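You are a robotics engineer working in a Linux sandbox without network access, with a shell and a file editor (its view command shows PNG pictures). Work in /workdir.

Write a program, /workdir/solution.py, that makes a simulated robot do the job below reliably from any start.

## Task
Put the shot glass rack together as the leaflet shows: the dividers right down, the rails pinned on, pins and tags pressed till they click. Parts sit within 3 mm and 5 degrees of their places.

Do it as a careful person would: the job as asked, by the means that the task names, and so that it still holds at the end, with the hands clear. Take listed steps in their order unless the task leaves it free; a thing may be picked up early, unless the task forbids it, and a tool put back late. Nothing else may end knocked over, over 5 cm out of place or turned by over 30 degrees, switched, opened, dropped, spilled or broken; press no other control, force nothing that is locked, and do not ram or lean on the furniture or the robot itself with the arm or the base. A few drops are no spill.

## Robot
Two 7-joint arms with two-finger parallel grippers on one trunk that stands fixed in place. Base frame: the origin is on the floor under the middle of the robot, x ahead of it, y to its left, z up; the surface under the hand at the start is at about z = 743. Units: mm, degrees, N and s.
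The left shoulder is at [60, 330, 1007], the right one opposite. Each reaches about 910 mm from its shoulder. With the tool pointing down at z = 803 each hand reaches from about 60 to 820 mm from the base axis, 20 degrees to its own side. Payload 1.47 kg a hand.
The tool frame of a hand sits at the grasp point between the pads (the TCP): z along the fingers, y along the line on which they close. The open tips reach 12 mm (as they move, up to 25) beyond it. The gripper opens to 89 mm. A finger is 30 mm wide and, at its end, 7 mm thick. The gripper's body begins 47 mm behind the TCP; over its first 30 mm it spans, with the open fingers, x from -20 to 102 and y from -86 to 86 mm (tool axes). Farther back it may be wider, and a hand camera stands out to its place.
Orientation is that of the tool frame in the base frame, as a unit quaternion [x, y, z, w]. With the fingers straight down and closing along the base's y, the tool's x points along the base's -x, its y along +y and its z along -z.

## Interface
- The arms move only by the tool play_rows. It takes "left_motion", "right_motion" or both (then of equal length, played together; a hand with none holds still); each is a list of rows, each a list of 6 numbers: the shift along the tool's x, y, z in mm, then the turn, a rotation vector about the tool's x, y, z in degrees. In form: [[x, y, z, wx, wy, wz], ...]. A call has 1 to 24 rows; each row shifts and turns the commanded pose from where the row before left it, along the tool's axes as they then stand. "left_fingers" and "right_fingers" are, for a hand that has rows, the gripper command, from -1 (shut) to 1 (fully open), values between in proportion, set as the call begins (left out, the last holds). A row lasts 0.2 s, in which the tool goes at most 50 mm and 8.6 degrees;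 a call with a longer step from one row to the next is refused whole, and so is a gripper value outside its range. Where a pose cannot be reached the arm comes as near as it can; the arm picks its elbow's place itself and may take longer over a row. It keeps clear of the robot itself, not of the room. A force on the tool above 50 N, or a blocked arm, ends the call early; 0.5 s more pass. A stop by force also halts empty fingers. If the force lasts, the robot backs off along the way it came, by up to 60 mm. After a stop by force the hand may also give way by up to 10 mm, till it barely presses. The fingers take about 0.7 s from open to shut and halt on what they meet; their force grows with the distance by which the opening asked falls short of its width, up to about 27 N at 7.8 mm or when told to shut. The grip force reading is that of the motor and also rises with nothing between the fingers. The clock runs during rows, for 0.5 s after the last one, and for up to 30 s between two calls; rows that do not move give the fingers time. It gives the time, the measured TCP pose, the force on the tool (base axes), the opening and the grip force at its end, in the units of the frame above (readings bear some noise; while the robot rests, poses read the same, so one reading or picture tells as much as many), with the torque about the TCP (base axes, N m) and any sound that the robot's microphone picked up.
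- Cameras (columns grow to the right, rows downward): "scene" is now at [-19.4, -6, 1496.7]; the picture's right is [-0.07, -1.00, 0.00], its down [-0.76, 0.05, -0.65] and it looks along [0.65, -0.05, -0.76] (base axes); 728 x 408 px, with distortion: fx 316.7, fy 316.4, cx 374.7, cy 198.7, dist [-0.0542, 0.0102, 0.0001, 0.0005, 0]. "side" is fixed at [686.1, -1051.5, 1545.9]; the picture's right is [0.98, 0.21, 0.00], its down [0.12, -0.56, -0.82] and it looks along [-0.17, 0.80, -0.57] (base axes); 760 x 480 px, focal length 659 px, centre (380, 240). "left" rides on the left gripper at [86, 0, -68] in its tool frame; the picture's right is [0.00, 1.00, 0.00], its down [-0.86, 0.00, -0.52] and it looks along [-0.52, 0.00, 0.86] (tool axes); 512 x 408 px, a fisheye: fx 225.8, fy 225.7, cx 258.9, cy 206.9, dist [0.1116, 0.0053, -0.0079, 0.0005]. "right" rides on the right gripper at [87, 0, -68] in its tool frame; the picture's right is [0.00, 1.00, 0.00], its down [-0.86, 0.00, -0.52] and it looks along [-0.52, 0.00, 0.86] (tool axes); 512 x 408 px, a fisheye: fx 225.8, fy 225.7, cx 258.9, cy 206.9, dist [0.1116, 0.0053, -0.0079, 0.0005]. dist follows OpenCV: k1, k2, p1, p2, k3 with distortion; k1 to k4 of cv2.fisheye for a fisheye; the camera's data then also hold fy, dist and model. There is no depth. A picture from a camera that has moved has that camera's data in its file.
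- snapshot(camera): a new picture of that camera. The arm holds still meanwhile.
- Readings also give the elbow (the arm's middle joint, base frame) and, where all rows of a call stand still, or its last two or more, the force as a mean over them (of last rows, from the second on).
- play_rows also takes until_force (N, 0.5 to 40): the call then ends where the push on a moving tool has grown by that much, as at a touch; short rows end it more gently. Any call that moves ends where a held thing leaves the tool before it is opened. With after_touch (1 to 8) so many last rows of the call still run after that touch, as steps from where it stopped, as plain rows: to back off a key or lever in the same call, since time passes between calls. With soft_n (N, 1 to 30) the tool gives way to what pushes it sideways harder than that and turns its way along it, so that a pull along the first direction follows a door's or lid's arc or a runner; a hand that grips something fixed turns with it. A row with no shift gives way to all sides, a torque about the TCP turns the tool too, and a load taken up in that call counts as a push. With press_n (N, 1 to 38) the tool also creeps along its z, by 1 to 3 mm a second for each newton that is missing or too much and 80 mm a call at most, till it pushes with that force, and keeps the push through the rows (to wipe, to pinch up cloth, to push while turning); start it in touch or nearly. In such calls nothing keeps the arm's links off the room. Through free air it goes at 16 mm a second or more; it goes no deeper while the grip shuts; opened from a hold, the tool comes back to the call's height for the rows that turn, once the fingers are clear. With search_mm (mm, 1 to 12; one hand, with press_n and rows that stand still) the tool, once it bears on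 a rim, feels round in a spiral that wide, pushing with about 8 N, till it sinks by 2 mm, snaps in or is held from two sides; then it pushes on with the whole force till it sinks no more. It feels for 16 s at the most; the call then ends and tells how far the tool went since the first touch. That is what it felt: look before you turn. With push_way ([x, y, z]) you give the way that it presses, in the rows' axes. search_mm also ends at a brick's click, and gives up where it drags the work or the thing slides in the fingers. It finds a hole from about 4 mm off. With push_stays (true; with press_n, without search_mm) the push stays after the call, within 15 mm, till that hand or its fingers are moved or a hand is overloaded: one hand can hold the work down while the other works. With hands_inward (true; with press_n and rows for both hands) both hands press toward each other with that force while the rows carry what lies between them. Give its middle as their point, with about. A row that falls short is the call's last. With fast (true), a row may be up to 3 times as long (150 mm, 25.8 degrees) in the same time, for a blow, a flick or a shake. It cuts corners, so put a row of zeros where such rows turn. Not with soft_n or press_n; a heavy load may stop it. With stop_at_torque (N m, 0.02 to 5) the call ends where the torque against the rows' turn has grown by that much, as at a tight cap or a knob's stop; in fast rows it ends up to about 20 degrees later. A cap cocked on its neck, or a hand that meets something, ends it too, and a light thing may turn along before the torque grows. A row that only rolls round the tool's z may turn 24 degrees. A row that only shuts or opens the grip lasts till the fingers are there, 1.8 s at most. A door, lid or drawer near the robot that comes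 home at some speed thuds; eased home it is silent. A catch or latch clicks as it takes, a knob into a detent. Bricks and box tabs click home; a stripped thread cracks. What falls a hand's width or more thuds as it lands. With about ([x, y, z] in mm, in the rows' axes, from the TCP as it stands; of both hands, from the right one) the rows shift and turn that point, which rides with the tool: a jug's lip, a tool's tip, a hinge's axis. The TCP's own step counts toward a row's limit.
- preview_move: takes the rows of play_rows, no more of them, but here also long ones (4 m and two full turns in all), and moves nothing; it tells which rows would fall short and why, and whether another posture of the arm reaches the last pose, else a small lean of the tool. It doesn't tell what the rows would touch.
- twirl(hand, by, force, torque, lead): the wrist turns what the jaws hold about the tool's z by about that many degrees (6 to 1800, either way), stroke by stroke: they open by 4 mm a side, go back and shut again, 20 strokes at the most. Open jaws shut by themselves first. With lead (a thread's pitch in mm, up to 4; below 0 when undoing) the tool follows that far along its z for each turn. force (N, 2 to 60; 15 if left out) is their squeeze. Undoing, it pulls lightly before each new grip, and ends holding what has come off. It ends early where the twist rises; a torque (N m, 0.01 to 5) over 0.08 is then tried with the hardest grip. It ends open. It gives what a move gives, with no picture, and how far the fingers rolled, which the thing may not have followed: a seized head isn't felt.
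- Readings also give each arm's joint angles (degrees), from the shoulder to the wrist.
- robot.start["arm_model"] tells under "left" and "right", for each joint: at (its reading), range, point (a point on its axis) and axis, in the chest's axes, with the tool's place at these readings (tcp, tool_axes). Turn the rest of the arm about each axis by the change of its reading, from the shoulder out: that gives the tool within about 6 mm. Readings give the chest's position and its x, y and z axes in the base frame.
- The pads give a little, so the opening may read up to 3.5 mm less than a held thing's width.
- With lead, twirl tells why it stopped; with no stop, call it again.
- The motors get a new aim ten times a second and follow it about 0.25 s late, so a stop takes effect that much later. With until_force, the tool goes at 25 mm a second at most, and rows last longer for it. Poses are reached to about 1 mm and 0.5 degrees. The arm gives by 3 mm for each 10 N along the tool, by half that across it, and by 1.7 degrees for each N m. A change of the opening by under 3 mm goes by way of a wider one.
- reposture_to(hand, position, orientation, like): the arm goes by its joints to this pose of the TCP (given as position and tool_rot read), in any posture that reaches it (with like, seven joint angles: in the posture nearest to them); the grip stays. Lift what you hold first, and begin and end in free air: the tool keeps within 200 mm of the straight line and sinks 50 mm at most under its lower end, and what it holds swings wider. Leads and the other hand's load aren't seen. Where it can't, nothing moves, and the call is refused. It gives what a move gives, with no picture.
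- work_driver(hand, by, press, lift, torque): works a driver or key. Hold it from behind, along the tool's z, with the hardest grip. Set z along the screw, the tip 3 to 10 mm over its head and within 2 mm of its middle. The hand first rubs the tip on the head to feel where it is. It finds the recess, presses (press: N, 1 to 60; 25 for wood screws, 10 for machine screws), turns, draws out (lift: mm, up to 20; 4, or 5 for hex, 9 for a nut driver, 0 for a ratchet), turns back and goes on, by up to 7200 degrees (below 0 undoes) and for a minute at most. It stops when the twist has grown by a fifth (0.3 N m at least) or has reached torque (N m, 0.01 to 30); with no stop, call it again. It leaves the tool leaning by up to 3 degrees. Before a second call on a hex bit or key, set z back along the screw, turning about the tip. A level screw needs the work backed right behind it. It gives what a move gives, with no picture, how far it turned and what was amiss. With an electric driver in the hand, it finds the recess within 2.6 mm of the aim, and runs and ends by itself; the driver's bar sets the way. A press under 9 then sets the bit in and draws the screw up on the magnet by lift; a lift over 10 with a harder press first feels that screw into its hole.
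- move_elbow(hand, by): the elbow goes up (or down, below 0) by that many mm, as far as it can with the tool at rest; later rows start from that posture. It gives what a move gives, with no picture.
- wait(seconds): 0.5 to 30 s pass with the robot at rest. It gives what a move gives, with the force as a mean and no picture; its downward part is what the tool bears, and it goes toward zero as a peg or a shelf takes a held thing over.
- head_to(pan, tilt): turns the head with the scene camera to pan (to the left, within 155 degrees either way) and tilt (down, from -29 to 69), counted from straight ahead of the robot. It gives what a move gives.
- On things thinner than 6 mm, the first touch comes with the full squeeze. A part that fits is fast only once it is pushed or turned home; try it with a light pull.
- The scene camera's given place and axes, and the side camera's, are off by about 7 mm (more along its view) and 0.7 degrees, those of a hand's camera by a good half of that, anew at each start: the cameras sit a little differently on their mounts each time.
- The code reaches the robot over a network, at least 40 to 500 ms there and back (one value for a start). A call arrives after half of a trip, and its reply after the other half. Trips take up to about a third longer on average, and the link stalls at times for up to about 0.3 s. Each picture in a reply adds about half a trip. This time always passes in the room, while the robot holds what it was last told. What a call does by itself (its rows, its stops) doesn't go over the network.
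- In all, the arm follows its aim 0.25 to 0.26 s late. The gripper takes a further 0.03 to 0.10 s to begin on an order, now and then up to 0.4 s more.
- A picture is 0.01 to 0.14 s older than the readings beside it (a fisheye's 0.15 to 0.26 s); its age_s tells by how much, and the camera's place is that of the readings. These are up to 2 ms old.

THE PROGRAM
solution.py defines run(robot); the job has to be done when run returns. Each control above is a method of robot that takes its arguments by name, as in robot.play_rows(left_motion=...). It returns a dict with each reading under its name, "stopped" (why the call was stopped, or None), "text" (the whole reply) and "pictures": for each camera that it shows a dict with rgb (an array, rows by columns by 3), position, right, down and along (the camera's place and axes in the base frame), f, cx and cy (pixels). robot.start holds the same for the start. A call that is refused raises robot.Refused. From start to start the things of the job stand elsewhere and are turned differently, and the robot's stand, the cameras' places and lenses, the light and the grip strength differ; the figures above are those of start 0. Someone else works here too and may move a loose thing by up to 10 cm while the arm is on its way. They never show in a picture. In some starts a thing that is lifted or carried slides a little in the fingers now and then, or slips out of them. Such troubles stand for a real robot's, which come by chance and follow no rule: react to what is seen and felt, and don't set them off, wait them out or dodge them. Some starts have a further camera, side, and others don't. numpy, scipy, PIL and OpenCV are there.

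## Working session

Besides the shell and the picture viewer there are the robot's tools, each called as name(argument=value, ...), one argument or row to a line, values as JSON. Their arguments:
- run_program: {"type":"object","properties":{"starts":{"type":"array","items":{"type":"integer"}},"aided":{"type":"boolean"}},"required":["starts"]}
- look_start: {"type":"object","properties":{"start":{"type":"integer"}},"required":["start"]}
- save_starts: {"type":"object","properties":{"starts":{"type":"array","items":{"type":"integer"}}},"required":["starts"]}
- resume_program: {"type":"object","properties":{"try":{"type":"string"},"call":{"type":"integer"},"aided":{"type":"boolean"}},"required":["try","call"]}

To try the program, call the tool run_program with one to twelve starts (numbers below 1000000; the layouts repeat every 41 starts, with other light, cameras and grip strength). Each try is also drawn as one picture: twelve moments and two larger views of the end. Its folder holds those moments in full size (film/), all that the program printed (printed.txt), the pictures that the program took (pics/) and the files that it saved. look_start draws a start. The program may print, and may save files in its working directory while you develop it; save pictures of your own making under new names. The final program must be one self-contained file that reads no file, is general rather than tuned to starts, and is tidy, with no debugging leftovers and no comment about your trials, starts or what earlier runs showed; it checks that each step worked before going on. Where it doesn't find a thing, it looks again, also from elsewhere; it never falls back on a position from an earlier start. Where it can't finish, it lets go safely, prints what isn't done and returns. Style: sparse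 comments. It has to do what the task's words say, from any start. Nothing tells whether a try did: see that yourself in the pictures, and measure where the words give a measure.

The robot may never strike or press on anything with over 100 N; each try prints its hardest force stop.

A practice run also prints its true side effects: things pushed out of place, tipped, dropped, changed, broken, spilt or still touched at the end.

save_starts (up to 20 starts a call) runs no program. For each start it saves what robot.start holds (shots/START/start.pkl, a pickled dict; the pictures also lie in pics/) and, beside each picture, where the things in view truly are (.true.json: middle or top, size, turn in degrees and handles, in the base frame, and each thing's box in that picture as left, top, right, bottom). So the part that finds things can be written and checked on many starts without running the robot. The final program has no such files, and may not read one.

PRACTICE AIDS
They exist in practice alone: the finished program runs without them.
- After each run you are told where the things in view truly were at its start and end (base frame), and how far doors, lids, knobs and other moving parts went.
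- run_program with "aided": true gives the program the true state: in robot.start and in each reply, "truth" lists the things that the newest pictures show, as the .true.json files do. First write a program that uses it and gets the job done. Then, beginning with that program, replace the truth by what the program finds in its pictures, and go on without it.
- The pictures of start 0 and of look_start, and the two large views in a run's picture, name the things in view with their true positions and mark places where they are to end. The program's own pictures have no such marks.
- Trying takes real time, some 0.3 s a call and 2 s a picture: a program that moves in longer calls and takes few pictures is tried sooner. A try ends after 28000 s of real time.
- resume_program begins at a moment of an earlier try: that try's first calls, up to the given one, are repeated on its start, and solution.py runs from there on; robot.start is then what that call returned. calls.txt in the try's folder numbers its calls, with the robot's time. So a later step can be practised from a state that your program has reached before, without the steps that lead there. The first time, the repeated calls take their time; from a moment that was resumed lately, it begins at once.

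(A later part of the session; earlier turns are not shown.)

```bash
cd /workdir && cat src/e_arms.py src/f_plans.py
```

```text
STILL = [[0.0] * 6]
BACK = 55.0
TRAVEL_HEIGHTS, FREE_AIR = (880.0, 930.0, 1000.0), 920.0
PARKED_JOINTS = [42.0, -37.0, -48.0, 136.0, -28.0, 73.0, -101.0]


def shoulder(hand):
    return vec(60, 330 * SIDE[hand], 1007)


def toward_shoulder(hand, pose):
    """The flange's place, and the way from it to the wrist joint (tool axes)."""
    flange = pose(vec(0, 0, -247))
    return flange, unit((shoulder(hand) - flange) @ pose.R * vec(1, 1, 0))


def spare_reach(hand, pose):
    flange, way = toward_shoulder(hand, pose)
    return 640 - np.linalg.norm(flange + 76 * pose.R @ way - shoulder(hand))


def wrist_roll(hand, pose):
    """About where the last joint stands at this pose; it ends near 175 degrees either way."""
    return wrap(SIDE[hand] * heading(-toward_shoulder(hand, pose)[1]) - 5)


def strain(hand, pose):
    """How awkward a pose is for the arm; infinite out of reach."""
    spare = spare_reach(hand, pose)
    if spare < 0 or spare > 470:
        return np.inf
    return max(0, abs(wrist_roll(hand, pose)) - 140) / 20 + max(0, 25 - spare) / 25


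def arms_apart(hand, pose, other, with_hands=False):
    """About how near the two arms come to each other."""
    lines = []
    for side, tool in ((hand, pose), (OTHER[hand], other)):
        wrist = tool(vec(0, 0, -270))
        lines.append(np.r_[np.linspace(shoulder(side), wrist, 12), np.linspace(wrist, tool.p, 6 * with_hands)])
    return np.linalg.norm(lines[0][:, None] - lines[1], axis=-1).min()


def within_reach(hand, pose, spare=12):
    for _ in range(3):
        inward = unit(at_height(shoulder(hand) - pose(vec(0, 0, -247)), 0))
        pose = pose.shifted(inward * max(0, spare - spare_reach(hand, pose)))
    return pose


def viewpoint(target, yaw, distance, pitch=0.0):
    R = down(yaw, pitch)
    return Pose(target - R @ (CAMERA_AT + distance * CAMERA_WAY), R)


def outlook(hand, target, yaw, distance):
    """A pose to see the target from, leaning outward as far as the reach asks."""
    sideways = unit(np.cross(target - shoulder(hand), Z))
    for lean in range(0, 50, 6):
        R = turn(sideways, lean) @ down(yaw)
        pose = Pose(target - R @ (CAMERA_AT + distance * CAMERA_WAY), R)
        if spare_reach(hand, pose) > 20:
            break
    return within_reach(hand, pose)


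def lean_and_yaw(R):
    lean = turn_between(-Z, R[:, 2])
    return turn_vector(lean), heading(-(lean.T @ R)[:, 0])


def sweep(start, goal, step=46.0, rounds=0):
    """Poses a row apart from start to goal, turning the short way plus so many full rounds."""
    (lean, yaw), (last_lean, last_yaw) = lean_and_yaw(start.R), lean_and_yaw(goal.R)
    by = wrap(last_yaw - yaw) + 360 * rounds
    count = int(max(1, np.ceil(np.linalg.norm(goal.p - start.p) / step), abs(by) // 8.4))
    while True:
        poses = [Pose(start.p + t * (goal.p - start.p),
                      Rotation.from_rotvec(lean + t * (last_lean - lean), degrees=True).as_matrix() @ down(yaw + t * by))
                 for t in np.linspace(0, 1, count + 1)]
        if np.linalg.norm(np.array(rows_along(poses))[:, 3:], axis=1).max() < 8.4:
            return poses[1:]
        count += 1


def rows_along(poses):
    return [a.offset_to(b).tolist() for a, b in zip(poses, poses[1:])]


class Arms:
    def __init__(self, robot):
        self.robot, self.reading = robot, robot.start
        self.cameras = {}
        self.held = dict.fromkeys(HANDS)
        self.dropped_at = []
        self.latched = 0

    def pose(self, hand):
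        return Pose(self.reading[hand + "_position"], Rotation.from_quat(self.reading[hand + "_tool_rot"]).as_matrix())

    def gap(self, hand):
        return self.reading[hand + "_finger_gap"]

    def holder(self, shape):
        return next((hand for hand, load in self.held.items() if load and load.shape is shape), None)

    def loads(self):
        return [load.moved(self.pose(hand)) for hand, load in self.held.items() if load]

    def body(self, hand, gap=None):
        """Boxes of the hand and its load, in the tool frame."""
        return finger_boxes(gap or self.gap(hand)) + HAND_BODY + (self.held[hand].boxes() if self.held[hand] else [])

    def boxes(self, hand):
        return [box.moved(self.pose(hand)) for box in self.body(hand)]

    def view_of(self, hand, picture):
        other = OTHER[hand]
        hiding = [box.moved(self.pose(hand)) for box in finger_boxes(self.gap(hand))]
        hiding += [box.moved(self.pose(other)) for box in finger_boxes(self.gap(other)) + HAND_BODY]
        if hand not in self.cameras:
            self.cameras[hand] = Camera(picture)
        return View(picture, self.cameras[hand], hiding)

    def look(self, hand):
        return self.view_of(hand, self.robot.snapshot(camera=hand)["pictures"][hand])

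    def note(self, reading):
        self.reading = reading
        heard = str(reading.get("heard") or "")
        self.latched += ("snap" in heard or "click" in heard) - ("pop" in heard)
        for hand, load in self.held.items():
            if load and self.gap(hand) < 1:
                self.held[hand] = None
                self.dropped_at.append(self.pose(hand)(load.pose.p))
                raise Setback(f"the {load.shape.name} slipped from the {hand} hand")

    def play(self, hand, rows, gap=None, **options):
        """Plays the rows; tells whether they ran to their end."""
        if gap is not None:
            options[hand + "_fingers"] = float(np.clip(gap / 44.5 - 1, -1, 1))
        for first in range(0, len(rows), 24):
            self.note(self.robot.play_rows(**{hand + "_motion": rows[first:first + 24]}, **options))
            if self.reading["stopped"]:
                return False
        return True

    def grip(self, hand, gap):
        for _ in range(4):
            before = self.gap(hand)
            self.play(hand, STILL * 3, gap)
            if abs(self.gap(hand) - (gap or before)) < 1:
                return

    def pushes(self, hand):
        return np.linalg.norm(self.reading[hand + "_ft_force"]) > 7

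    def has(self, hand, width):
        return max(1.2, width - 3.6) < self.gap(hand) < width + 2.5

    def lifts(self, hand, width):
        """Lifts a little; tells whether a loose thing of this width comes along, and goes back if not."""
        start = self.pose(hand)
        if 1.2 < self.gap(hand) < width + 4:
            lifted = self.move(hand, start.shifted(10 * Z), 5)
            if lifted and self.reading[hand + "_ft_force"][2] > -14 and self.has(hand, width):
                return True
            self.move(hand, start, 5)
        return False

    def let_go(self, hand, spare=14):
        self.held[hand] = None
        self.grip(hand, self.gap(hand) + spare)

    def move(self, hand, goal, step=46.0, **options):
        start = self.pose(hand)
        return self.play(hand, rows_along([start] + sweep(start, goal, step)) + STILL * 2, **options)

    def feel(self, hand, goal, force, step):
        """Goes straight on till the push has grown by force; tells whether it got to the goal untouched."""
        start = self.pose(hand)
        return self.play(hand, rows_along([start] + sweep(start, goal, step)) + STILL, until_force=force)

    def grope(self, hand, force):
        """Feels round on a rim till the load sinks in, and pushes it on."""
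        self.play(hand, STILL * 2, press_n=force, search_mm=3.5, push_way=(-Z @ self.pose(hand).R).tolist())

    def withdraw(self, hand, by=BACK):
        self.move(hand, self.pose(hand).nudged(-by * np.eye(6)[2]), 15)

    def near(self, hand, goal, mm, degrees):
        error = self.pose(hand).offset_to(goal)
        return np.linalg.norm(error[:3]) < mm and np.linalg.norm(error[3:]) < degrees

    def settle(self, hand, goal, mm=1.0):
        """Corrects the pose till the finger tips, or the load, are within mm of their places across the tool."""
        load = self.held[hand]
        points = load.pose(load.shape.corners) if load else vec((-15, 0, 20), (15, 0, 20))
        start = self.pose(hand)
        for _ in range(5):
            error = np.abs(goal.local(self.pose(hand)(points)) - points).max(0)
            if (np.hypot(*error[:2]) < mm and error[2] < 2) or not self.move(hand, goal, 12) or self.pushes(hand):
                break
        if not self.near(hand, goal, 3, 1.5):
            self.move(hand, start, 12)
            raise Setback(f"the {hand} hand does not get to its place")

    def reaches(self, hand, poses):
        kept = poses[::-1][::-(-len(poses) // 23)][::-1]
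        rows = rows_along([self.pose(hand)] + kept)
        try:
            return "fall short" not in self.robot.preview_move(**{hand + "_motion": rows})["text"]
        except self.robot.Refused:
            return False

    def routes(self, hand, goal):
        """For each way to turn the wrist, routes from the shortest to the highest, and the room they need."""
        start = self.pose(hand)
        (_, yaw), (_, last_yaw) = lean_and_yaw(start.R), lean_and_yaw(goal.R)
        by = wrap(last_yaw - yaw)
        roll = self.reading[hand + "_joint angles"][6] + SIDE[hand] * by

        def over(height, rounds, *hub):
            ends = [within_reach(hand, Pose(at_height(end.p, max(height, end.p[2])), end.R)) for end in (start, goal)]
            stops = [ends[0]] + [Pose(p, end.R) for p in hub for end in ends] + [ends[1]]
            legs = [sweep(a, b, rounds=rounds * (i == len(hub))) for i, (a, b) in enumerate(zip(stops, stops[1:]))]
            return sweep(start, ends[0]) + sum(legs, []) + sweep(ends[1], goal, 30), 18

        for rounds in sorted((0, -int(np.sign(by))), key=lambda rounds: abs(roll + SIDE[hand] * 360 * rounds)):
            if abs(roll + SIDE[hand] * 360 * rounds) < 235:
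                yield [(sweep(start, goal, rounds=rounds), 25)] + [over(height, rounds) for height in TRAVEL_HEIGHTS]
                yield [over(TRAVEL_HEIGHTS[-1], rounds, vec(470, 280 * SIDE[hand], TRAVEL_HEIGHTS[-1]))]

    def route(self, hand, goal, then, obstacles, gap):
        points = skin_of(self.body(hand, max(gap or 0, self.gap(hand))), 18)
        obstacles = obstacles + self.boxes(OTHER[hand])
        at_start, at_goal = clearance(self.pose(hand)(points), obstacles), clearance(goal(points), obstacles)
        if at_goal < 4:
            return None
        for routes in self.routes(hand, goal):
            clear = (poses for poses, room in routes
                     if all(clearance(pose(points), obstacles) > min(room, at_start - 2, at_goal - 2) for pose in poses))
            poses = next(clear, None)
            if poses and self.reaches(hand, poses + then):
                return poses
        return None

    def park(self, hand, obstacles):
        goal = Pose(vec(400, 430 * SIDE[hand], 980), down(70 * SIDE[hand]))
        if self.near(hand, goal, 15, 4):
            return
        try:
            self.travel(hand, [[goal]], obstacles, make_room=False)
        except NoWay:
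            self.move(hand, within_reach(hand, Pose(at_height(self.pose(hand).p, 1000), self.pose(hand).R)))
            if self.pose(hand).p[2] > FREE_AIR:
                with contextlib.suppress(self.robot.Refused):
                    self.note(self.robot.reposture_to(hand=hand, position=goal.p.tolist(), like=PARKED_JOINTS,
                                                      orientation=Rotation.from_matrix(goal.R).as_quat().tolist()))

    def travel(self, hand, options, obstacles, gap=None, make_room=True):
        """Goes to the first pose of the first option whose poses are all in reach; gives that option's index."""
        if self.reading[hand + "_elbow"][2] < 1150:
            with contextlib.suppress(self.robot.Refused):
                self.note(self.robot.move_elbow(hand=hand, by=200))
        crowded = any(arms_apart(hand, poses[-1], self.pose(OTHER[hand]), True) < 130 for poses in options[:2])
        for parked in (None, OTHER[hand], hand)[int(crowded):] if make_room else [None]:
            if parked:
                self.park(parked, obstacles)
            for index, (goal, *then) in enumerate(options):
                poses = self.route(hand, goal, then, obstacles, gap)
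                if poses:
                    if not self.play(hand, rows_along([self.pose(hand)] + poses) + STILL * 3, gap):
                        raise Setback(f"the {hand} hand was stopped on its way: {self.reading['stopped']}")
                    if self.near(hand, goal, 15, 4):
                        return index
        raise NoWay(f"the {hand} hand finds no way to where it is needed")


FIT, PASS, MOVE, HOPELESS = 0.0, 3.0, 7.0, 19.0


def tool_axes(ahead, closing):
    return np.array([np.cross(closing, ahead), closing, ahead], float).T


class Grip:
    """A way to hold a thing, in its own axes: where the tips go, the way the fingers point and close.

    It serves to FIT the thing, to PASS it to the other hand, or only to MOVE it to a better place.
    The tips may stay higher by slack and come down to air above the ground; the fingers may lean by leeway.
    """

    def __init__(self, use, tips, ahead, closing, width, cost=0.0, slack=2.0, air=1.2, leeway=47):
        self.use, self.tips, self.ahead, self.closing = use, vec(*tips), ahead, closing
        self.width, self.cost, self.slack, self.air, self.leeway = width, cost, slack, air, leeway


def plate_grips(on_top, across):
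    return ([Grip(FIT, (x, 0, 7), -Z, Y, 3, x / 60) for x in on_top]
            + [Grip(PASS, (x, 0, -7), Z, Y, 3) for x in on_top]
            + [Grip(PASS, (x, 2, 0), Y, Z, 54, slack=3, air=-0.5) for x in across])


def end_grips():
    """Pinches of a pin from head to tip, for where it lies along a wall."""
    for skew, aside in itertools.product(range(-24, 25, 6), range(-12, 13, 2)):
        R, tip = turn(X, skew), PIN_H * np.sin(np.radians(skew))
        if abs(aside - tip) < 13.5 and abs(aside + tip) < 16 and (abs(aside) > 5 or not aside):
            cost = 1 + abs(skew) / 20 + (abs(aside - tip) / 10) ** 3
            yield Grip(MOVE, 7 * X + aside * R @ Y, X, R @ Z, 37, cost, 3.5, 0.5, 14)


GRIPS = {
    LONG: plate_grips((0, 30, 60, 90), (-30, 30)),
    SHORT: plate_grips((0, 60), (0, -60, 60)),
    RAIL: [Grip(FIT, (x, 0, -2), -Z, Y, 19, x / 60) for x in (0, 25, 50, 75, 100)] + [Grip(PASS, (30, 4, 0), Y, Z, 12)],
    PIN: [Grip(FIT, (0, 0, 9), -Z, Y, 18, leeway=8), Grip(PASS, (0, 0, 0), Z, Y, 8, 1)]
    + [Grip(PASS, (6, 0, z), X, Y, 8, cost, 8) for z, cost in ((-13.5, 0), (-17, 0.7), (-21, 2.5))]
    + [Grip(MOVE, (6, 0, z), X, Y, 18, 0, 3.5) for z in (12, 22)] + list(end_grips()),
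    TAG: [Grip(FIT, (0, 0, 1), -Z, Y, 10), Grip(FIT, (0, 0, 7.5), -Z, Y, 10, 2.5, leeway=16),
          Grip(FIT, (0, 0, 4), -Z, X, 30, 2), Grip(PASS, (0, 0, 0), Z, Y, 10),
          Grip(PASS, (0, 4, -14), Y, X, 30, 0, 3.5), Grip(PASS, (5, 0, -14), X, Y, 10),
          Grip(MOVE, (0, 4, 0), Y, X, 30, 0, 5.5), Grip(MOVE, (0, 4, 0), Y, Z, 25, 0, 5.5)],
    RACK: [Grip(FIT, (RACK_L - WALL / 2, 0, 30), -Z, X, WALL)],
}


def symmetries(shape):
    turns = [turn(Z, by) for by in range(0, 360, 30 if shape is PIN else 180)]
    return [Pose(R=R) for R in turns + ([R @ turn(X, 180) for R in turns] if shape is RAIL else [])]


@functools.cache
def hand_skin(gap):
    boxes = finger_boxes(gap)
    return np.concatenate([skin_of(boxes[0::4] + boxes[1::4], 4.5), skin_of(boxes[2::4] + boxes[3::4], 11),
                           skin_of(HAND_BODY, 20)])


def off_the_bench(tool):
    return all(tool(box.corners())[:, 2].min() > MAT_Z + 6 for box in HAND_BODY)


def tightness(room):
    return np.inf if room < -1.5 else 4 * np.exp(-room / 2.5)


class Hold:
    """A planned grasp: the thing as it will lie in the fingers, and the tool's pose and opening."""

    def __init__(self, hand, thing, load, use, width, pose, cost, touches=False):
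        self.hand, self.thing, self.load, self.use = hand, thing, load, use
        self.width, self.pose, self.cost, self.touches = width, pose, cost, touches
        self.gap = self.aside = None

    def likeness(self, other):
        """What it costs to resemble a grasp that has failed."""
        near = np.linalg.norm(self.pose.p - other.pose.p)
        alike = near < 25 and self.width == other.width and abs(self.pose.R[:, 1] @ other.pose.R[:, 1]) > 0.95
        return alike * (2 + 2.5 * (near < 9))


def grasp_poses(pose, grip, ground):
    """Tool poses for the grip on a thing at this pose, what they cost, and whether the tips go down to the ground."""
    closing, ahead = pose.R @ grip.closing, pose.R @ grip.ahead
    if grip.use == MOVE and abs(closing[2]) < 0.4:
        closing = unit(at_height(closing, 0))
    plumb = unit(closing * closing[2] - Z)
    ways = [turn(closing, lean) @ plumb for lean in (0, -15, 15, -30, 30, -45, 45)]
    for way in ways + [ahead] * int(grip.use != MOVE and angle(ahead, plumb) > 3):
        off, lean = angle(way, ahead), angle(way, -Z)
        if off > grip.leeway or lean > 50:
            continue
        R, tips = tool_axes(way, closing), pose(grip.tips)
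        rim = vec(*itertools.product(range(-15, 16, 5), (-grip.width / 2 - 12, grip.width / 2 + 12), [0])) @ R.T

        def too_low(tips):
            return (ground(tips + rim) + grip.air - (tips + rim)[:, 2]).max()

        if too_low(tips) > 0 and abs(R[2, 0]) > 0.2 and grip.use == MOVE and grip.leeway > 20:
            tips = tips + R[:, 0] * np.clip(too_low(tips) / R[2, 0], -9, 9)
        short = too_low(tips)
        if short < grip.slack:
            tool = Pose(tips + max(short, 0) * Z - tip_reach(grip.width) * way, R)
            cost = off / 25 + lean / 30 + max(short, 0) / 5
            yield from ((tool @ Pose(R=turn(Z, by)), cost, short > -1) for by in (0, 180))


def swivels(shape, pose):
    """How a thing may come to lie as the jaws shut on it: pose, cost, and the best use that it leaves."""
    yield pose, 0, FIT
    if shape is TAG:
        yield from ((Pose(pose.p, turn(Z, by) @ pose.R), 2.2, MOVE) for by in (-22, 22))
    if shape in (LONG, SHORT) and 12 < angle(pose.R[:, 2], Z) < 42:
        yield flat(at_height(pose(20 * Z), pose(-PLATE_H * Z)[2] + PLATE_H), pose.yaw), 1, FIT


def holds_on(thing, hands, ground):
    """All grasps of a lying thing that these hands reach."""
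    shape, lying, sames = thing.shape, thing.pose, symmetries(thing.shape)
    if shape is PIN and abs(lying.R[2, 2]) < 0.8:
        lying, sames = Pose(lying.p, tool_axes(lying.R[:, 2], unit(np.cross(Z, lying.R[:, 2])))), sames[::6]
    for (pose, extra, best_use), grip, same in itertools.product(swivels(shape, lying), GRIPS[shape], sames):
        use = max(best_use, grip.use)
        for (tool, cost, touches), hand in itertools.product(grasp_poses(pose @ same, grip, ground), hands):
            cost += use + grip.cost + extra + strain(hand, tool)
            if np.isfinite(cost):
                yield Hold(hand, thing, Thing(shape, tool.inverse() @ pose), use, grip.width, tool, cost, touches)


@functools.cache
def jaw_path(width):
    """Points that the pads pass through on their last 5 mm to a thing of this width."""
    sides = [s * (width / 2 + d) for s in (-1, 1) for d in np.arange(-0.5, 5.1, 1.1)]
    return vec(*itertools.product(np.linspace(-15, 15, 13), sides, tip_reach(width) - np.arange(0, 21, 4)))


def open_for(hold, boxes):
    """Chooses the opening, and a sidestep to come down clear of a wall; gives the cost of the hand's tightness."""
    if hold.thing.shape is PIN and hold.use == PASS:
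        x, _, z = hold.load.pose(np.outer(np.arange(-13, 7), Z)).T
        between_pads = (np.abs(x) < 14) & (z < tip_reach(hold.width) - 1.5)
        if between_pads.sum() < 6 or clearance(hand_skin(hold.width), hold.load.boxes()) < -1.2:
            return np.inf
    near = [box for box in boxes if box.distance(hold.pose.p) < 260]
    shutting = clearance(hold.pose(jaw_path(hold.width)), near)
    if shutting < -1 or not off_the_bench(hold.pose):
        return np.inf
    own, options = hold.thing.boxes() * (hold.thing.shape is not RACK), [(np.inf, 0, 0)]
    for spare, narrowness in ((16, 0), (10, 0.5), (5, 2)):
        points = hand_skin(hold.width + spare)
        there = clearance(hold.pose(points), near)
        for aside in (0, -3.5, 3.5)[:3 * (there > -1.5) if there < 3 else 1]:
            room = min(clearance(hold.pose(points + vec(aside, 0, -back)), near) for back in (0, 25))
            cost = narrowness + tightness(room) + (aside != 0) * (0.5 + max(0, -there))
            options.append((cost + 3 * (clearance(hold.pose(points + aside * X), own) < 0.5), hold.width + spare, aside))
        if min(options)[0] < 1:
            break
    cost, hold.gap, hold.aside = min(options)
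    return cost + 2 * max(0, 1 - shutting)


def shoving_poses(part, ahead, floor):
    """Costs and poses of the shut hand just behind the part, whose skin is given, with its tips above the floor."""
    across, middle = np.cross(Z, ahead), part.mean(0)
    for by, lean, air in itertools.product(range(0, 360, 90), (0, -38, 38), (3, 6)):
        R = turn(across, lean) @ down(heading(ahead) + by)
        fingers = hand_skin(0)[hand_skin(0)[:, 2] > -15] @ R.T
        height = floor + air - fingers[:, 2].min()
        low = fingers[fingers[:, 2] + height < part[:, 2].max() - 1]
        for share in (0, -0.4, 0.4, -0.8, 0.8) if len(low) and off_the_bench(Pose(height * Z, R)) else ():
            wide = 15 if by % 180 else 7.2
            abreast = np.abs((part - middle) @ across - share * wide) < wide + 3
            behind = ((part[abreast] - middle) @ ahead).min() - (low @ ahead).max() - 5
            place = at_height(middle + share * wide * across + behind * ahead, height)
            yield abs(share) + abs(lean) / 40 + air / 3 - wide / 15, Pose(place, R)


def shoves(thing, hands, boxes, ground):
    """Straight pushes that bring a hemmed-in part into the open: cost, hand, first and last pose."""
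    middle, part = thing.pose.p, skin_of(thing.boxes(), 4)
    handles = thing.pose([(-100, 0, 0), (100, 0, 0)] if thing.shape is RAIL else [(0, 0, 0)])
    fingers = hand_skin(0)[hand_skin(0)[:, 2] > -15]
    boxes = [box for box in boxes if box.distance(handles).min() < 140]
    for way, length in itertools.product(range(0, 360, 180 if thing.shape is RAIL else 15), (35, 55, 75)):
        ahead = level(way + thing.pose.yaw * (thing.shape is RAIL))
        path = np.linspace(0, length, length // 7)[:, None, None] * ahead
        floor = ground(middle + np.outer((-35, 0, length + 20), ahead))
        opening = max(clearance(handle + length * ahead, boxes) for handle in handles)
        effort = tightness(clearance(part + path, boxes) + 2) + max(0, 36 - opening) / 3 + floor[2] - floor[1]
        effort += length / 50 * (1 + max(0, ahead[0]))
        for cost, first in shoving_poses(part, ahead, floor.max()) if effort < 8 else ():
            last = first.shifted((length + 5) * ahead)
            effort_of_arm, hand = min((strain(hand, first) + strain(hand, last), hand) for hand in hands)
            cost += effort + effort_of_arm
            if cost < 13:
                cost += tightness(clearance(first(fingers) + path, boxes) - 1)
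            if cost < 13:
                yield cost, hand, first, last


def seats(hand, load, place, gap, boxes):
    """Costs and tool poses that bring the load to this place, the best first."""
    found = []
    for same in symmetries(load.shape):
        tool = place @ same @ load.pose.inverse()
        if tool.R[2, 2] < -0.65:
            cost = strain(hand, tool) + strain(hand, tool.shifted(80 * Z)) + abs(wrist_roll(hand, tool)) / 300
            if np.isfinite(cost):
                found.append((cost + tightness(clearance(tool(hand_skin(gap)), boxes)) / 2, same))
    return sorted([seat for seat in found if np.isfinite(seat[0])], key=lambda seat: seat[0])


def takings(load, gap, least):
    """Grasps to fit it with, for the other hand, of a load in a tool frame: cost, width and tool pose."""
    giver = finger_boxes(gap) + HAND_BODY
    for grip, same, by in itertools.product(GRIPS[load.shape], symmetries(load.shape), (0, 180)):
        if grip.use == FIT and not (load.shape is PIN and by):
            tips = grip.tips + (load.shape is TAG) * vec(0, 0, 4 - grip.tips[2])
            taker = load.pose @ same @ Pose(tips - tip_reach(grip.width) * grip.ahead,
                                            tool_axes(grip.ahead, grip.closing) @ turn(Z, by))
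            points = hand_skin(grip.width + 14)
            room = min(clearance(taker(points), giver), clearance(taker(points[points[:, 2] < -25]), giver) - 8)
            if room > least:
                yield grip.cost + tightness(room), grip.width, taker


def meetings(hand, load, gap, least, place, boxes):
    """Where to pass a load on: cost, the giver's pose, the taker's grip width and its pose in the giver's frame."""
    found = []
    points = np.r_[skin_of(load.boxes() + HAND_BODY, 40)]
    for cost, width, taker in takings(load, gap, least):
        facing = turn_between(unit(Z - taker.R[:, 2]), -SIDE[hand] * Y)
        middle = facing @ (Z + taker.R[:, 2])
        plumb = np.degrees(np.arctan2(middle[0], -middle[2]))
        for spin, yaw in itertools.product(range(-180, 180, 30), (0, -25, 25)):
            R = turn(Z, yaw) @ turn(Y, plumb + spin) @ facing
            leans = angle(R[:, 2], -Z), angle(R @ taker.R[:, 2], -Z)
            giver = Pose(place - R @ load.pose.p + 2.8 * max(0, max(leans) - 45) * Z, R)
            if max(leans) < 100:
                found.append((cost + sum(leans) / 60 + abs(yaw) / 50 + strain(hand, giver)
                              + strain(OTHER[hand], giver @ taker), giver, width, taker))
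    for cost, giver, width, taker in sorted(found, key=lambda meeting: meeting[0]):
        if np.isfinite(cost) and min(clearance(giver(points), boxes),
                                     clearance((giver @ taker)(skin_of(HAND_BODY, 40)), boxes)) > 20:
            yield cost, giver, width, taker


def vantages(hand, now, points, hiding, other):
    """Poses, the best first, from which the hand sees the points from another side than the other hand."""
    found, target = [], points.mean(0)
    seen_from = unit(at_height(other(CAMERA_AT) - target, 0))
    poses = [viewpoint(target, yaw, distance, pitch) for yaw in range(0, 360, 20)
             for distance, pitch in ((215, 25), (245, 32), (270, 20))]
    for pose in [now] * int(angle(target - now(CAMERA_AT), now.R @ CAMERA_WAY) < 35) + poses:
        eye = pose(CAMERA_AT)
        cost = (strain(hand, pose) + 3 * abs(unit(at_height(eye - target, 0)) @ seen_from) ** 2
                + np.linalg.norm(eye - target) / 60 + max(0, 260 - arms_apart(hand, pose, other)) / 25
                + 0.7 * (pose is not now) + max(0, angle(target - eye, pose.R @ CAMERA_WAY) - 12) / 8
                + 5 * np.mean(np.any([box.hides(eye, points, -0.3) for box in hiding], axis=0)))
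        if np.isfinite(cost):
            found.append((cost, pose))
    return [pose for _, pose in sorted(found, key=lambda vantage: vantage[0])]
```

```bash
cd /workdir && cat src/g_bench.py src/d_search.py
```

```text
class Slot:
    """A place in the rack. Its part goes in by depth; for the last stroke of that it may be pushed with force."""

    def __init__(self, shape, place, yaw, depth, stroke, force):
        self.shape, self.pose = shape, flat(place, yaw)
        self.depth, self.stroke, self.force = depth, stroke, force
        self.latches, self.done = shape in (PIN, TAG), False


def slots():
    """In the leaflet's order."""
    corners = list(itertools.product((-POST_Y, POST_Y), (-POST_X, POST_X)))
    return ([Slot(LONG, (0, y, FLOOR + PLATE_H), 0, 55, 48, 10) for y in (-30, 30)]
            + [Slot(SHORT, (x, 0, FLOOR + PLATE_H), 90, 55, 48, 10) for x in (0, -60, 60)]
            + [Slot(RAIL, (0, y, RACK_H + RAIL_H), 0, 0, 7, 3) for y in (-POST_Y, POST_Y)]
            + [Slot(PIN, (x, y, RACK_H + 2 * RAIL_H - 6.5), 0, 25, 11.5, 18) for y, x in corners]
            + [Slot(TAG, (x, 0, RACK_H - 2), 90, 14.5, 11, 6) for x in (WALL / 2 - RACK_L, RACK_L - WALL / 2)])


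# Where each kind of part is sought first, from the mat's middle, and how far round that.
AREAS = {LONG: ((0, 200), (160, 170)), SHORT: ((0, 250), (160, 170)), RAIL: ((0, -190), (200, 160)),
         PIN: ((-80, -270), (300, 240)), TAG: ((130, -300), (230, 180))}
RESTING = (4, 4, 0.7, 1, 1, 6)


class Bench:
    """What lies where, kept up to date with the hands' cameras."""

    def __init__(self, arms):
        self.arms, self.slots = arms, slots()
        self.mat = self.rack = None
        self.things = []

    def loose(self, shape):
        return [thing for thing in self.things + [self.rack] if thing.shape is shape]

    def placed(self, slot):
        return Thing(slot.shape, self.rack.pose @ slot.pose)

    def fitted(self):
        return [self.placed(slot) for slot in self.slots if slot.done]

    def standing(self, without=None):
        """Boxes of all that stands above the bench and the mat."""
        things = self.things + [self.rack] * (not self.arms.holder(RACK))
        things = [thing for thing in things if thing is not without] + self.fitted()
        return [box for box in self.mat.boxes() if box.corners()[:, 2].max() > MAT_Z + 2] + boxes_of(things)

    def obstacles(self):
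        if self.mat is None:
            return [Box.span((200, 1000), (-900, 900), (600, 815)), Box(Pose((887, 20, 871), turn(Y, 36)), (4, 900, 166))]
        return self.standing() + [BENCH.moved(Pose((0, 0, MAT_Z - BENCH_Z)))]

    def ground(self, points):
        x, y, _ = np.abs(self.mat.pose.local(points)).T
        return np.where((x < MAT_X + 1.5) & ((y < MAT_Y + 1.5) | (y > 382)), MAT_Z, BENCH_Z)

    def look_from(self, hand, poses):
        self.arms.travel(hand, [[pose] for pose in poses], self.obstacles(), None if self.arms.held[hand] else 89)
        return self.arms.look(hand)

    def look_at(self, hand, target, yaw, distance):
        poses = [outlook(hand, target, yaw * SIDE[hand] + by, distance + more) for by, more in ((0, 0), (25, 30), (-25, 30))]
        return self.look_from(hand, poses)

    def look_round(self, place, distance=220):
        free = [hand for hand in HANDS if not self.arms.held[hand]] or HANDS
        hand = min(free, key=lambda hand: np.linalg.norm(place - shoulder(hand)))
        views = []
        for yaw in (160, 75, -10):
            with contextlib.suppress(Setback):
                views.append(self.look_at(hand, at_height(place, MAT_Z + 15), yaw, distance))
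        if len(views) < 2:
            raise Setback("no good view of the bench")
        return views

    def survey_rack(self):
        """Finds the rack and the mat, and checks the cameras on the rack's mesh."""
        overview = [self.look_from(hand, [Pose(vec(400, y * SIDE[hand], 1010), down()) for y in (210, 260)]) for hand in HANDS]
        centre, views, rack = meshes(overview, vec(630, 30, 0), (200, 250)), [], None
        for hand in HANDS:
            self.arms.park(OTHER[hand], self.obstacles())
            for yaw, distance, aside in ((0, 215, 45), (90, 190, -45), (170, 215, -50), (235, 205, 45)):
                target = at_height(centre, MAT_Z + 32) + aside * level(SIDE[hand] * (yaw + 90))
                views.append(self.look_at(hand, target, yaw, distance))
                if rack is None:
                    centre = meshes(views[-1:], centre, (130, 130))
                    found = search(views[-1:], RACK, centre, (50, 50), floors=(MAT_Z - 4, MAT_Z, MAT_Z + 4))
                    if found and found[0].quality > 0.7:
                        rack, centre = found[0], found[0].pose.p
        if rack is None:
            raise Setback("the rack is not in sight")
        self.rack = Thing(RACK, calibrate(views, rack.pose))
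        found = search(overview, MAT, at_height(self.rack.pose.p, 0), (130, 130), self.rack.boxes())
        if not found or found[0].quality < FAINT:
            raise Setback("the mat is not in sight")
        self.mat = found[0]

    def survey_parts(self):
        stations = {"right": ((130, -300, 170), (130, -300, 20), (0, -270, 90), (-130, -300, 170), (-130, -260, 10),
                              (-250, -150, 80)),
                    "left": ((0, 280, 220), (0, 190, 165), (0, 200, 90), (0, 210, 15), (0, 280, -35))}
        for hand, shapes in (("right", (RAIL, PIN, TAG)), ("left", (LONG, SHORT))):
            views = []
            for x, y, yaw in stations[hand]:
                with contextlib.suppress(Setback):
                    views.append(self.look_at(hand, self.mat.pose((x, y, 15)), yaw, 240))
            if hand == "right":
                self.mat = fit(views, self.mat, self.rack.boxes())
            for shape in shapes:
                centre, half = AREAS[shape]
                self.take_stock(views, shape, self.mat.pose((*centre, 0)), half)

    def take_stock(self, views, shape, centre, half, least=FAINT, on_rack=False):
        """Renews what is known of this kind of part within half of centre."""
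        self.things = [thing for thing in self.things
                       if thing.shape is not shape or (np.abs(thing.pose.p - centre)[:2] > half).any()]
        known = [thing for thing in self.things + self.fitted() + self.arms.loads() if thing.shape is shape]
        wanted = sum(slot.shape is shape for slot in self.slots) - len(known)
        floors = (BENCH_Z + 1.5, MAT_Z + 2) if shape in (PIN, TAG) else (MAT_Z - 1,)
        if on_rack:
            floors += (BENCH_Z + RACK_H, BENCH_Z + RACK_H + 2 * RAIL_H)
        if wanted > 0 and views:
            found = search(views, shape, centre, half, self.standing() + boxes_of(self.arms.loads()), floors, wanted, known)
            self.things += [thing for thing in found if thing.quality > least]

    def seek(self, shape, place):
        if shape is RACK:
            return self.seek_rack()
        views = self.look_round(place, 220 if shape in (PIN, TAG) else 250)
        self.take_stock(views, shape, place, (140, 140), CLEAR, np.linalg.norm((place - self.rack.pose.p)[:2]) < 220)

    def hunt(self, shape):
        """Looks for a missing part: where one fell, where such parts lie, then all over the bench."""
        grid = [(x, y, 0) for x in (-260, -60, 130) for y in (-380, -140, 100, 340)]
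        grid.sort(key=lambda place: np.linalg.norm(np.subtract(place[:2], AREAS[shape][0])))
        places = self.arms.dropped_at[::-1] + [self.mat.pose((*AREAS[shape][0], 0))] + list(self.mat.pose(grid))
        self.arms.dropped_at = []
        for place in places:
            with contextlib.suppress(Setback):
                self.seek(shape, place)
            if self.loose(shape):
                return
        raise Unfinished(f"no {shape.name} is to be found")

    def as_built(self):
        """The rack's shape with the parts that are in it."""
        shape = copy.copy(RACK)
        shape.yaws = np.arange(-180, 180, 1.5)
        for part in (Thing(slot.shape, slot.pose) for slot in self.slots if slot.done):
            shape.boxes = shape.boxes + part.boxes()
            if part.shape in (LONG, SHORT):
                marks = part.shape.marks @ part.pose.R.T
                marks[:, 0] += part.pose.p
                shape.marks = np.concatenate([shape.marks, marks])
            if part.shape is RAIL:
                box = part.boxes()[0]
                shape.marks = shape.marks[box.distance(shape.marks[:, 0]) > 3]
                shape.clues = [(mask, points[box.distance(points) > 1], weight) for mask, points, weight in shape.clues]
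            if part.shape in (LONG, SHORT, RAIL):
                line = part.pose(np.outer(np.linspace(-1, 1, 15), part.shape.boxes[0].half[0] * X))
                shape.clues = shape.clues + [(part.shape.colour, line * (1, 1, 0) + (RACK_H - 2) * Z, 0.15)]
        return shape

    def locate_rack(self, views):
        pose = self.rack.pose
        pose = flat(at_height(pose.p, self.ground(pose(RACK.corners)).mean()), pose.yaw)
        rack = refit(views, Thing(self.as_built(), pose), boxes_of(self.arms.loads()), (3, 3, 0.3, 0.1, 0.1, 2), pose)
        if rack.quality < 0.5:
            raise RackMoved("the rack is not where it was")
        self.rack.pose = rack.pose

    def seek_rack(self):
        found = []
        for place in (self.rack.pose.p, vec(self.mat.pose.p[0] - 190, 0, MAT_Z), self.mat.pose(-60 * X)):
            found += search(self.look_round(place, 250), self.as_built(), place, (130, 130), floors=(BENCH_Z, MAT_Z))
            if found and found[-1].quality > CLEAR:
                break
        best = max(found, key=lambda thing: thing.quality, default=None)
        if best is None or best.quality < 0.5:
            raise Setback("the rack is not in sight")
        self.rack.pose = best.pose @ Pose(R=turn(Z, 180 * (best.pose.R[:, 0] @ self.rack.pose.R[:, 0] < 0)))

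    def check_rack(self):
        """Measures the empty rack with no faith in its lying flat."""
        views = self.look_round(self.rack.pose.p, 250)
        found = refit(views, self.rack, (), (3, 3, 4, 2.5, 2.5, 2), self.rack.pose)
        if found.quality < 0.5:
            raise RackMoved("the rack is not where it was put")
        self.rack.pose = found.pose

    def rack_is_propped(self):
        feet = self.rack.pose(RACK.corners * (1, 1, 0))
        return (feet[:, 2] - self.ground(feet)).max() > 5

    def recheck(self, thing, view):
        """Tells whether a lying thing is still about where it was seen, and if so corrects its pose."""
        found = refit([view], thing, self.standing(thing) + boxes_of(self.arms.loads()), RESTING, Pose(thing.pose.p))
        moved = np.linalg.norm(found.pose(thing.shape.corners) - thing.pose(thing.shape.corners), axis=1).max()
        if found.quality < CLEAR or moved > 5:
            return False
        thing.pose, thing.quality = found.pose, found.quality
        return True

    def misplacement(self, slot, views):
        """The part at a slot as the views show it, and whether it sits in its place."""
        others = [self.placed(other) for other in self.slots if other.done and other is not slot]
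        place = self.placed(slot)
        spread = (0.2, 0.5, 2, 0.5, 1, 0.3) if slot.shape in (LONG, SHORT) else (2, 2, 2, 1.5, 1.5, 1.5)
        found = refit(views, place, boxes_of(others + [self.rack]), spread, place.pose)
        limits = (3.5, 3.5, 3, 8, 8, 20) if slot.latches else (3.5, 3.5, 2, 3, 2, 2)
        return found, found.quality > FAINT and (np.abs(place.pose.offset_to(found.pose)) < limits).all()


CELL = 2.5
FAINT, CLEAR, SURE = 0.4, 0.6, 0.78


def evidence(views, colour, low, high, boxes):
    """On a grid in space, the share of the views that show the colour there."""
    count = np.ceil((high - low) / CELL).astype(int) + 1
    rows, columns = np.indices(count[:2]).astype(np.float32) / 4
    axes = [low[i] + 4 * CELL * np.arange(count[i] // 4 + 2) for i in (0, 1)]
    plane = np.stack(np.meshgrid(*axes, [0.0], indexing="ij"), -1)[:, :, 0]

    def spread_out(coarse):
        return cv2.remap(coarse.astype(np.float32), columns, rows, cv2.INTER_LINEAR)

    shown, seen = np.zeros((2, count[2], *count[:2]), np.float32)
    for view in views:
        for k in range(count[2]):
            points = plane + (low[2] + k * CELL) * Z
            if k % 4 == 0:
                nearness = np.minimum(250 / np.linalg.norm(points - view.pose.p, axis=-1), 1) ** 2
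                middle = points + min(1.5, count[2] - 1) * CELL * Z
                visible = view.sees(middle, boxes)
                # Paper in the background passes for cream.
                for box in boxes:
                    if colour == "cream" and tuple(box.half) == LEAFLET:
                        visible &= ~box.hides(view.pose.p, 4 * middle - 3 * view.pose.p, 8)
                weight = spread_out(visible * nearness)
            shown[k] += weight * cv2.remap(view.mask(colour), spread_out(view.project(points)), None, cv2.INTER_LINEAR)
            seen[k] += weight
    return (shown / (seen + 0.03)) ** 2


def stances(shape, rests, floors):
    """Each way that the shape may rest: which rest, its turn and the height of its origin."""
    for index, rest in enumerate(rests):
        depth = -(shape.corners @ rest.T)[:, 2].min() if shape.hulls else 0
        yaws = shape.yaws
        if abs(rest[2, 2]) > 0.99:
            yaws = yaws[:1] if shape is PIN else yaws[yaws < 180]
        yield from ((index, turn(Z, yaw) @ rest, floor + depth) for floor in floors for yaw in yaws)


def guesses(views, shape, ways, centre, half, boxes):
    """Score, rest, place and turn of the poses that match the shape's clues, best first."""
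    core = shape.clues[0][1]
    heights = np.array([(core @ R.T)[:, 2] + z for _, R, z in ways])
    margin = int(max(np.linalg.norm(points, axis=1).max() for _, points, _ in shape.clues) / CELL) + 2
    reach = vec(*half, 0) + margin * CELL
    low, high = at_height(centre - reach, heights.min()), at_height(centre + reach, heights.max())
    grids = {mask: evidence(views, mask, low, high, boxes) for mask in {clue[0] for clue in shape.clues}}
    grid = grids[shape.clues[0][0]]
    rows, columns = np.array(grid.shape[1:]) - 2 * margin
    strides, found = np.array([grid.shape[2], 1, grid[0].size]), []
    for rest, R, z in ways:
        def cells_of(points):
            cells = np.round((points @ R.T + (z - low[2]) * Z) / CELL).astype(int) + (margin, margin, 0)
            return cells[(cells[:, 2] >= 0) & (cells[:, 2] < len(grid))]

        inner = cells_of(core)
        rough = sum(grid[k, i:i + rows, j:j + columns] for i, j, k in inner[::len(inner) // 9]).ravel()
        places = np.flatnonzero(rough > 2.0)
        starts, scores = (places // columns * strides[0] + places % columns)[:, None], np.zeros(rows * columns, np.float32)
        for mask, points, weight in shape.clues:
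            cells = cells_of(points)
            cells = cells[(cells[:, 2] >= inner[:, 2].min() - 1) & (cells[:, 2] <= inner[:, 2].max() + 1)]
            cells = cells[::1 + len(cells) // 60]
            scores[places] += weight * grids[mask].ravel()[starts + cells @ strides].sum(1) / max(len(cells), 1)
        scores = scores.reshape(rows, columns)
        peaks = np.argwhere((scores > 0.15) & (scores == cv2.dilate(scores, np.ones((7, 7)))))
        for i, j in sorted(peaks, key=lambda peak: -scores[tuple(peak)])[:12]:
            found.append((float(scores[i, j]), rest, at_height(low + CELL * vec(i + margin, j + margin, 0), z), R))
    return sorted(found, key=lambda guess: -guess[0])


def best_views(views, point, boxes=(), count=4):
    around = point + 12 * np.r_[np.eye(3), -np.eye(3)[:2]]
    worth = [view.sees(around, boxes).mean() / np.linalg.norm(view.pose.p - point) for view in views]
    return [views[i] for i in np.argsort(worth)[::-1][:count] if worth[i] > 0]


def unlike(shape, left, count):
    """The best of the guesses round the first one that differ from each other."""
    ends = np.eye(3)[2 if shape is PIN else 0] * np.abs(shape.corners).max() * vec(-1, 1)[:, None]
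    chosen = []
    for score, rest, p, R in left:
        if len(chosen) == count or score < 0.5 * left[0][0]:
            break
        same = [other for other in chosen if other[0] == rest]
        if np.linalg.norm(p - left[0][2]) < (20 if shape.hulls else 200) and len(same) < (2 if shape.hulls else count) \
                and all(np.abs(Pose(p, R)(ends) - pose(ends)).max() > 5 for _, pose in same):
            chosen.append((rest, Pose(p, R)))
    return [pose for _, pose in chosen]


def judged(views, thing, boxes):
    """Lowers a fit's quality where some view does not show the thing's colour all over it."""
    if not thing.shape.hulls:
        return thing
    points, shown, count = thing.pose(thing.shape.clues[0][1]), 0.0, 0
    for view in views:
        seen = view.sees(points, boxes)
        if seen.any():
            mask = view.mask(thing.shape.colour)
            if thing.shape in (LONG, SHORT):
                mask = np.maximum(view.mask("cream"), view.mask("blue"))
            shown += seen.sum() * sample(cv2.dilate(mask, np.ones((3, 3))), view.project(points[seen])).mean() ** 2
            count += seen.sum()
    if thing.shape is PIN:
        beyond, head = thing.pose([(0, 0, -3 - PIN_H)]), Box(thing.boxes()[0].pose, (12, 12, 9))
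        clear_of_head = [view for view in views if not head.hides(view.pose.p, 2 * beyond - view.pose.p)[0]]
        shown *= 1 - 0.4 * max([0] + [sample(view.mask("red"), view.project(beyond))[0] * view.sees(beyond, boxes)[0]
                                      for view in clear_of_head])
    quality = np.sqrt(thing.quality) * shown / max(count, 8)
    # Cream is a weak colour, and turns grey beside blue.
    return Thing(thing.shape, thing.pose, float(quality ** 0.75 if thing.shape is LONG else quality))


def with_shaft(views, thing, boxes):
    """Any red knob passes for a pin seen end on, so the shaft must show, unless the pin stands in or by a holder."""
    shaft = thing.pose(np.outer(np.arange(-15, -4, 2), Z))
    if thing.shape is not PIN:
        return thing
    if thing.pose.R[2, 2] > 0.87 and clearance(shaft, boxes) < 6:
        return Thing(PIN, Pose(thing.pose(12 * Z) - 12 * Z), thing.quality)
    hiding = list(boxes) + [Box(thing.boxes()[0].pose, (11, 11, 8))]
    seen = np.concatenate([sample(view.mask("red"), view.project(shaft))[view.sees(shaft, hiding)] for view in views])
    return Thing(PIN, thing.pose, thing.quality * min(1, 0.4 + seen.sum() / (len(seen) + 3)))


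def divider_reversed(views, thing, boxes):
    """Whether the slits show on the side where the divider's pose has none."""
    patch = np.array([[(x, 0, z) for z in range(-6, 7, 2)] for x in (-6, 6, -1, 0, 1)])
    excess = []
    for view, slit in itertools.product(views, thing.shape.slits):
        points = thing.pose([slit + patch, slit * (1, 1, -1) + patch])
        if abs(unit(thing.pose.local(view.pose.p) - slit)[1]) > 0.5 and view.sees(points, boxes).mean() > 0.9:
            light = np.log(sample(view.channel("light"), view.project(points))).mean(2)
            here, opposite = np.abs(light[:, 2:] - light[:, :2].mean(1, keepdims=True)).max(1)
            excess.append(opposite - here)
    return len(excess) > 1 and np.median(excess) > 0.12


def tag_reversed(views, thing, boxes):
    """A tag's outline is the same either way up; the seam or the slit on its upper face tells them apart."""
    axis = np.argmax(np.abs(thing.pose.R[2]))
    side, across, along = np.sign(thing.pose.R[2, axis]), np.linspace(-1, 1, 9), np.linspace(-1, 1, 11)
    facing = [view for view in views if side * unit(thing.pose.local(view.pose.p))[axis] > 0.35]

    def stripe(middle, crosswise, lengthwise):
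        points = thing.pose(middle + np.outer(across, crosswise)[:, None] + np.outer(along, lengthwise))
        contrasts = [np.ptp(np.log(sample(view.channel("light"), view.project(points))).mean(1))
                     for view in facing if view.sees(points, boxes).mean() > 0.9]
        return np.median(contrasts or [0])

    if axis == 0:
        return stripe(vec(15 * side, 0, -7.5), 3 * Y, 2.5 * Z) <= stripe(vec(15 * side, 0, 7.5), 3 * Y, 2.5 * Z)
    if axis == 1:
        return stripe(vec(0, 5 * side, 2.5), 1.7 * Z, 10 * X) <= stripe(vec(0, 5 * side, -2.5), 1.7 * Z, 10 * X)
    return (stripe(side * TAG_H * Z, 2.5 * Y, 10 * X) < 0.3) != (side > 0)


def right_way_round(views, thing, boxes):
    test = tag_reversed if thing.shape is TAG else divider_reversed
    return thing.upended() if test(views, thing, boxes) else thing


def likeness(views, shape, poses, boxes):
    """How well the views show the shape's clues at each of the poses."""
    scores = np.zeros(len(poses))
    for mask, points, weight in shape.clues:
        placed = np.array([pose(points[::1 + len(points) // 60]) for pose in poses])
        for view in views:
            seen = view.sees(placed, boxes)
            scores += weight * (sample(view.mask(mask), view.project(placed)) * seen).sum(1) / (seen.sum(1) + 3)
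    return scores


def refit(views, thing, boxes, spread, frame, enough=0.68):
    """Fits a thing that may have shifted farther than its edges can be followed."""
    best = judged(views, fit(views, thing, boxes, spread, frame), boxes)
    own, random = frame.inverse() @ thing.pose, np.random.default_rng(0)

    def worth(found):
        return found.quality - 0.025 * np.linalg.norm(frame.offset_to(found.pose @ own.inverse()) / spread)

    for scale in (1.5, 4):
        if best.quality > enough:
            break
        steps = np.zeros((1, 6))
        for shrink in (1, 0.5, 0.25, 0.12):
            steps = np.r_[steps, steps[random.integers(len(steps), size=150)]
                          + random.normal(size=(150, 6)) * spread * scale * shrink]
            scores = likeness(views, thing.shape, [frame.nudged(step) @ own for step in steps], boxes)
            steps = steps[np.argsort(-scores)[:4]]
        for step in steps:
            found = fit(views, Thing(thing.shape, frame.nudged(step) @ own), boxes, spread, frame.nudged(step))
            best = max(best, judged(views, found, boxes), key=worth)
    return best


def apart(thing, others):
    inside = thing.pose(thing.shape.clues[0][1])
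    return all(np.mean(np.min([box.distance(inside) for box in other.boxes()], axis=0) < 3) < 0.25 for other in others)


def search(views, shape, centre, half, boxes=(), floors=(MAT_Z,), count=1, known=()):
    """Up to count things of this shape within half of centre that are not known yet, the clearest first."""
    things = []
    for rests in shape.rests:
        left = guesses(views, shape, list(stances(shape, rests, floors)), centre, half, boxes)
        for _ in range(count + 6):
            places = np.array([guess[2] for guess in left]).reshape(-1, 3)
            free = np.ones(len(left), bool)
            for box in boxes_of(list(known) + [thing for thing in things if thing.quality > CLEAR]):
                free &= box.distance(places) > 7
            left, places = [guess for guess, keep in zip(left, free) if keep], places[free]
            if not left:
                break
            near = best_views(views, places[0], boxes) if shape.hulls else views
            hiding = list(boxes) + boxes_of([thing for thing in things if thing.quality > CLEAR])
            for pose in unlike(shape, left, 6 if shape.hulls else 16) if near else ():
                thing = judged(near, fit(near, Thing(shape, pose), hiding), hiding)
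                if not shape.hulls or thing.pose(shape.corners)[:, 2].min() > BENCH_Z - 3.5:
                    things.append(right_way_round(near, with_shaft(near, thing, hiding), hiding))
            left = [guess for guess, away in zip(left, np.linalg.norm(places - places[0], axis=1))
                    if away > (10 if guess[0] > 0.8 * left[0][0] else 28)]
            ranked, things = sorted(things, key=lambda thing: -thing.quality), []
            for thing in ranked:
                if apart(thing, things + list(known)):
                    things.append(thing)
            if not shape.hulls or (len(things) >= count and things[count - 1].quality > SURE):
                return things[:count]
        if len(things) >= count and things[count - 1].quality > CLEAR:
            break
    return things[:count]


def meshes(views, centre, half):
    """Where the views show most of the rack's mesh."""
    low, high = at_height(centre - vec(*half, 0) - 80, MAT_Z + 10), at_height(centre + vec(*half, 0) + 80, MAT_Z + 10)
    density = cv2.blur(evidence(views, "mesh", low, high, ())[0], (65, 65), borderType=cv2.BORDER_CONSTANT)
    return low + CELL * vec(*np.unravel_index(np.argmax(blur(density, 6)), density.shape), 0)


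def rack_in(view, rough):
    """The rack as one view shows it, while that camera's mount is still uncertain."""
    ways = [(0, turn(Z, rough.yaw + by), MAT_Z + lift) for by in (-1.5, 0, 1.5) for lift in range(-12, 13, 4)]
    left = guesses([view], RACK, ways, rough.p, (16, 16), ())
    tries = [fit([view], Thing(RACK_WITH_FLOOR, pose), spread=(5, 5, 5, 1, 1, 2), reaches=(5, 4, 3, 3))
             for pose in [rough] + (unlike(RACK, left, 4) if left else [])]
    return max(tries, key=lambda thing: thing.quality)


def calibrate(views, rack):
    """Fits the cameras' mounts and the pose of the rack, which stands on the mat."""
    views = [view for view in views if view.sees(rack(RACK_WITH_FLOOR.marks[:, 0])).mean() > 0.6]
    cameras = list({view.camera: None for view in views})
    spread = np.r_[20, 20, 0.1, 0.05, 0.05, 5, np.tile([5, 5, 5, 1, 1, 1], 2)]
    for least in (1, 3):
        found = {view: rack_in(view, rack) for view in views}
        best = {camera: max(found[view].quality for view in views if view.camera is camera) for camera in cameras}
        kept = [(view, match_edges(view, thing, 2.5)) for view, thing in found.items()
                if thing.quality > max(0.55, 0.88 * best[view.camera])]
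        if len(cameras) < 2 or any(sum(view.camera is camera for view, _ in kept) < least for camera in cameras):
            raise Setback("the rack is not clear enough to check the cameras on")
        weights = np.concatenate([match[3] for _, match in kept])
        for scale in (8, 4, 2, 1, 0.6):
            before = [camera.mount for camera in cameras]

            def residuals(step):
                for camera, mount, nudge in zip(cameras, before, step[6:].reshape(-1, 6)):
                    camera.mount = mount.nudged(nudge)
                return np.concatenate([misses(view, rack.nudged(step[:6]), match) for view, match in kept])

            resting = flat(at_height(rack.p, MAT_Z), rack.yaw)
            prior = np.concatenate([rack.offset_to(resting)] + [mount.offset_to(Pose()) for mount in before])
            step = solve(residuals, weights, prior, spread, scale)
            residuals(step)
            rack = rack.nudged(step[:6])
    if max(np.median(np.abs(misses(view, rack, match))) for view, match in kept) > 0.9:
        raise Setback("the views of the rack do not agree")
    return rack
```

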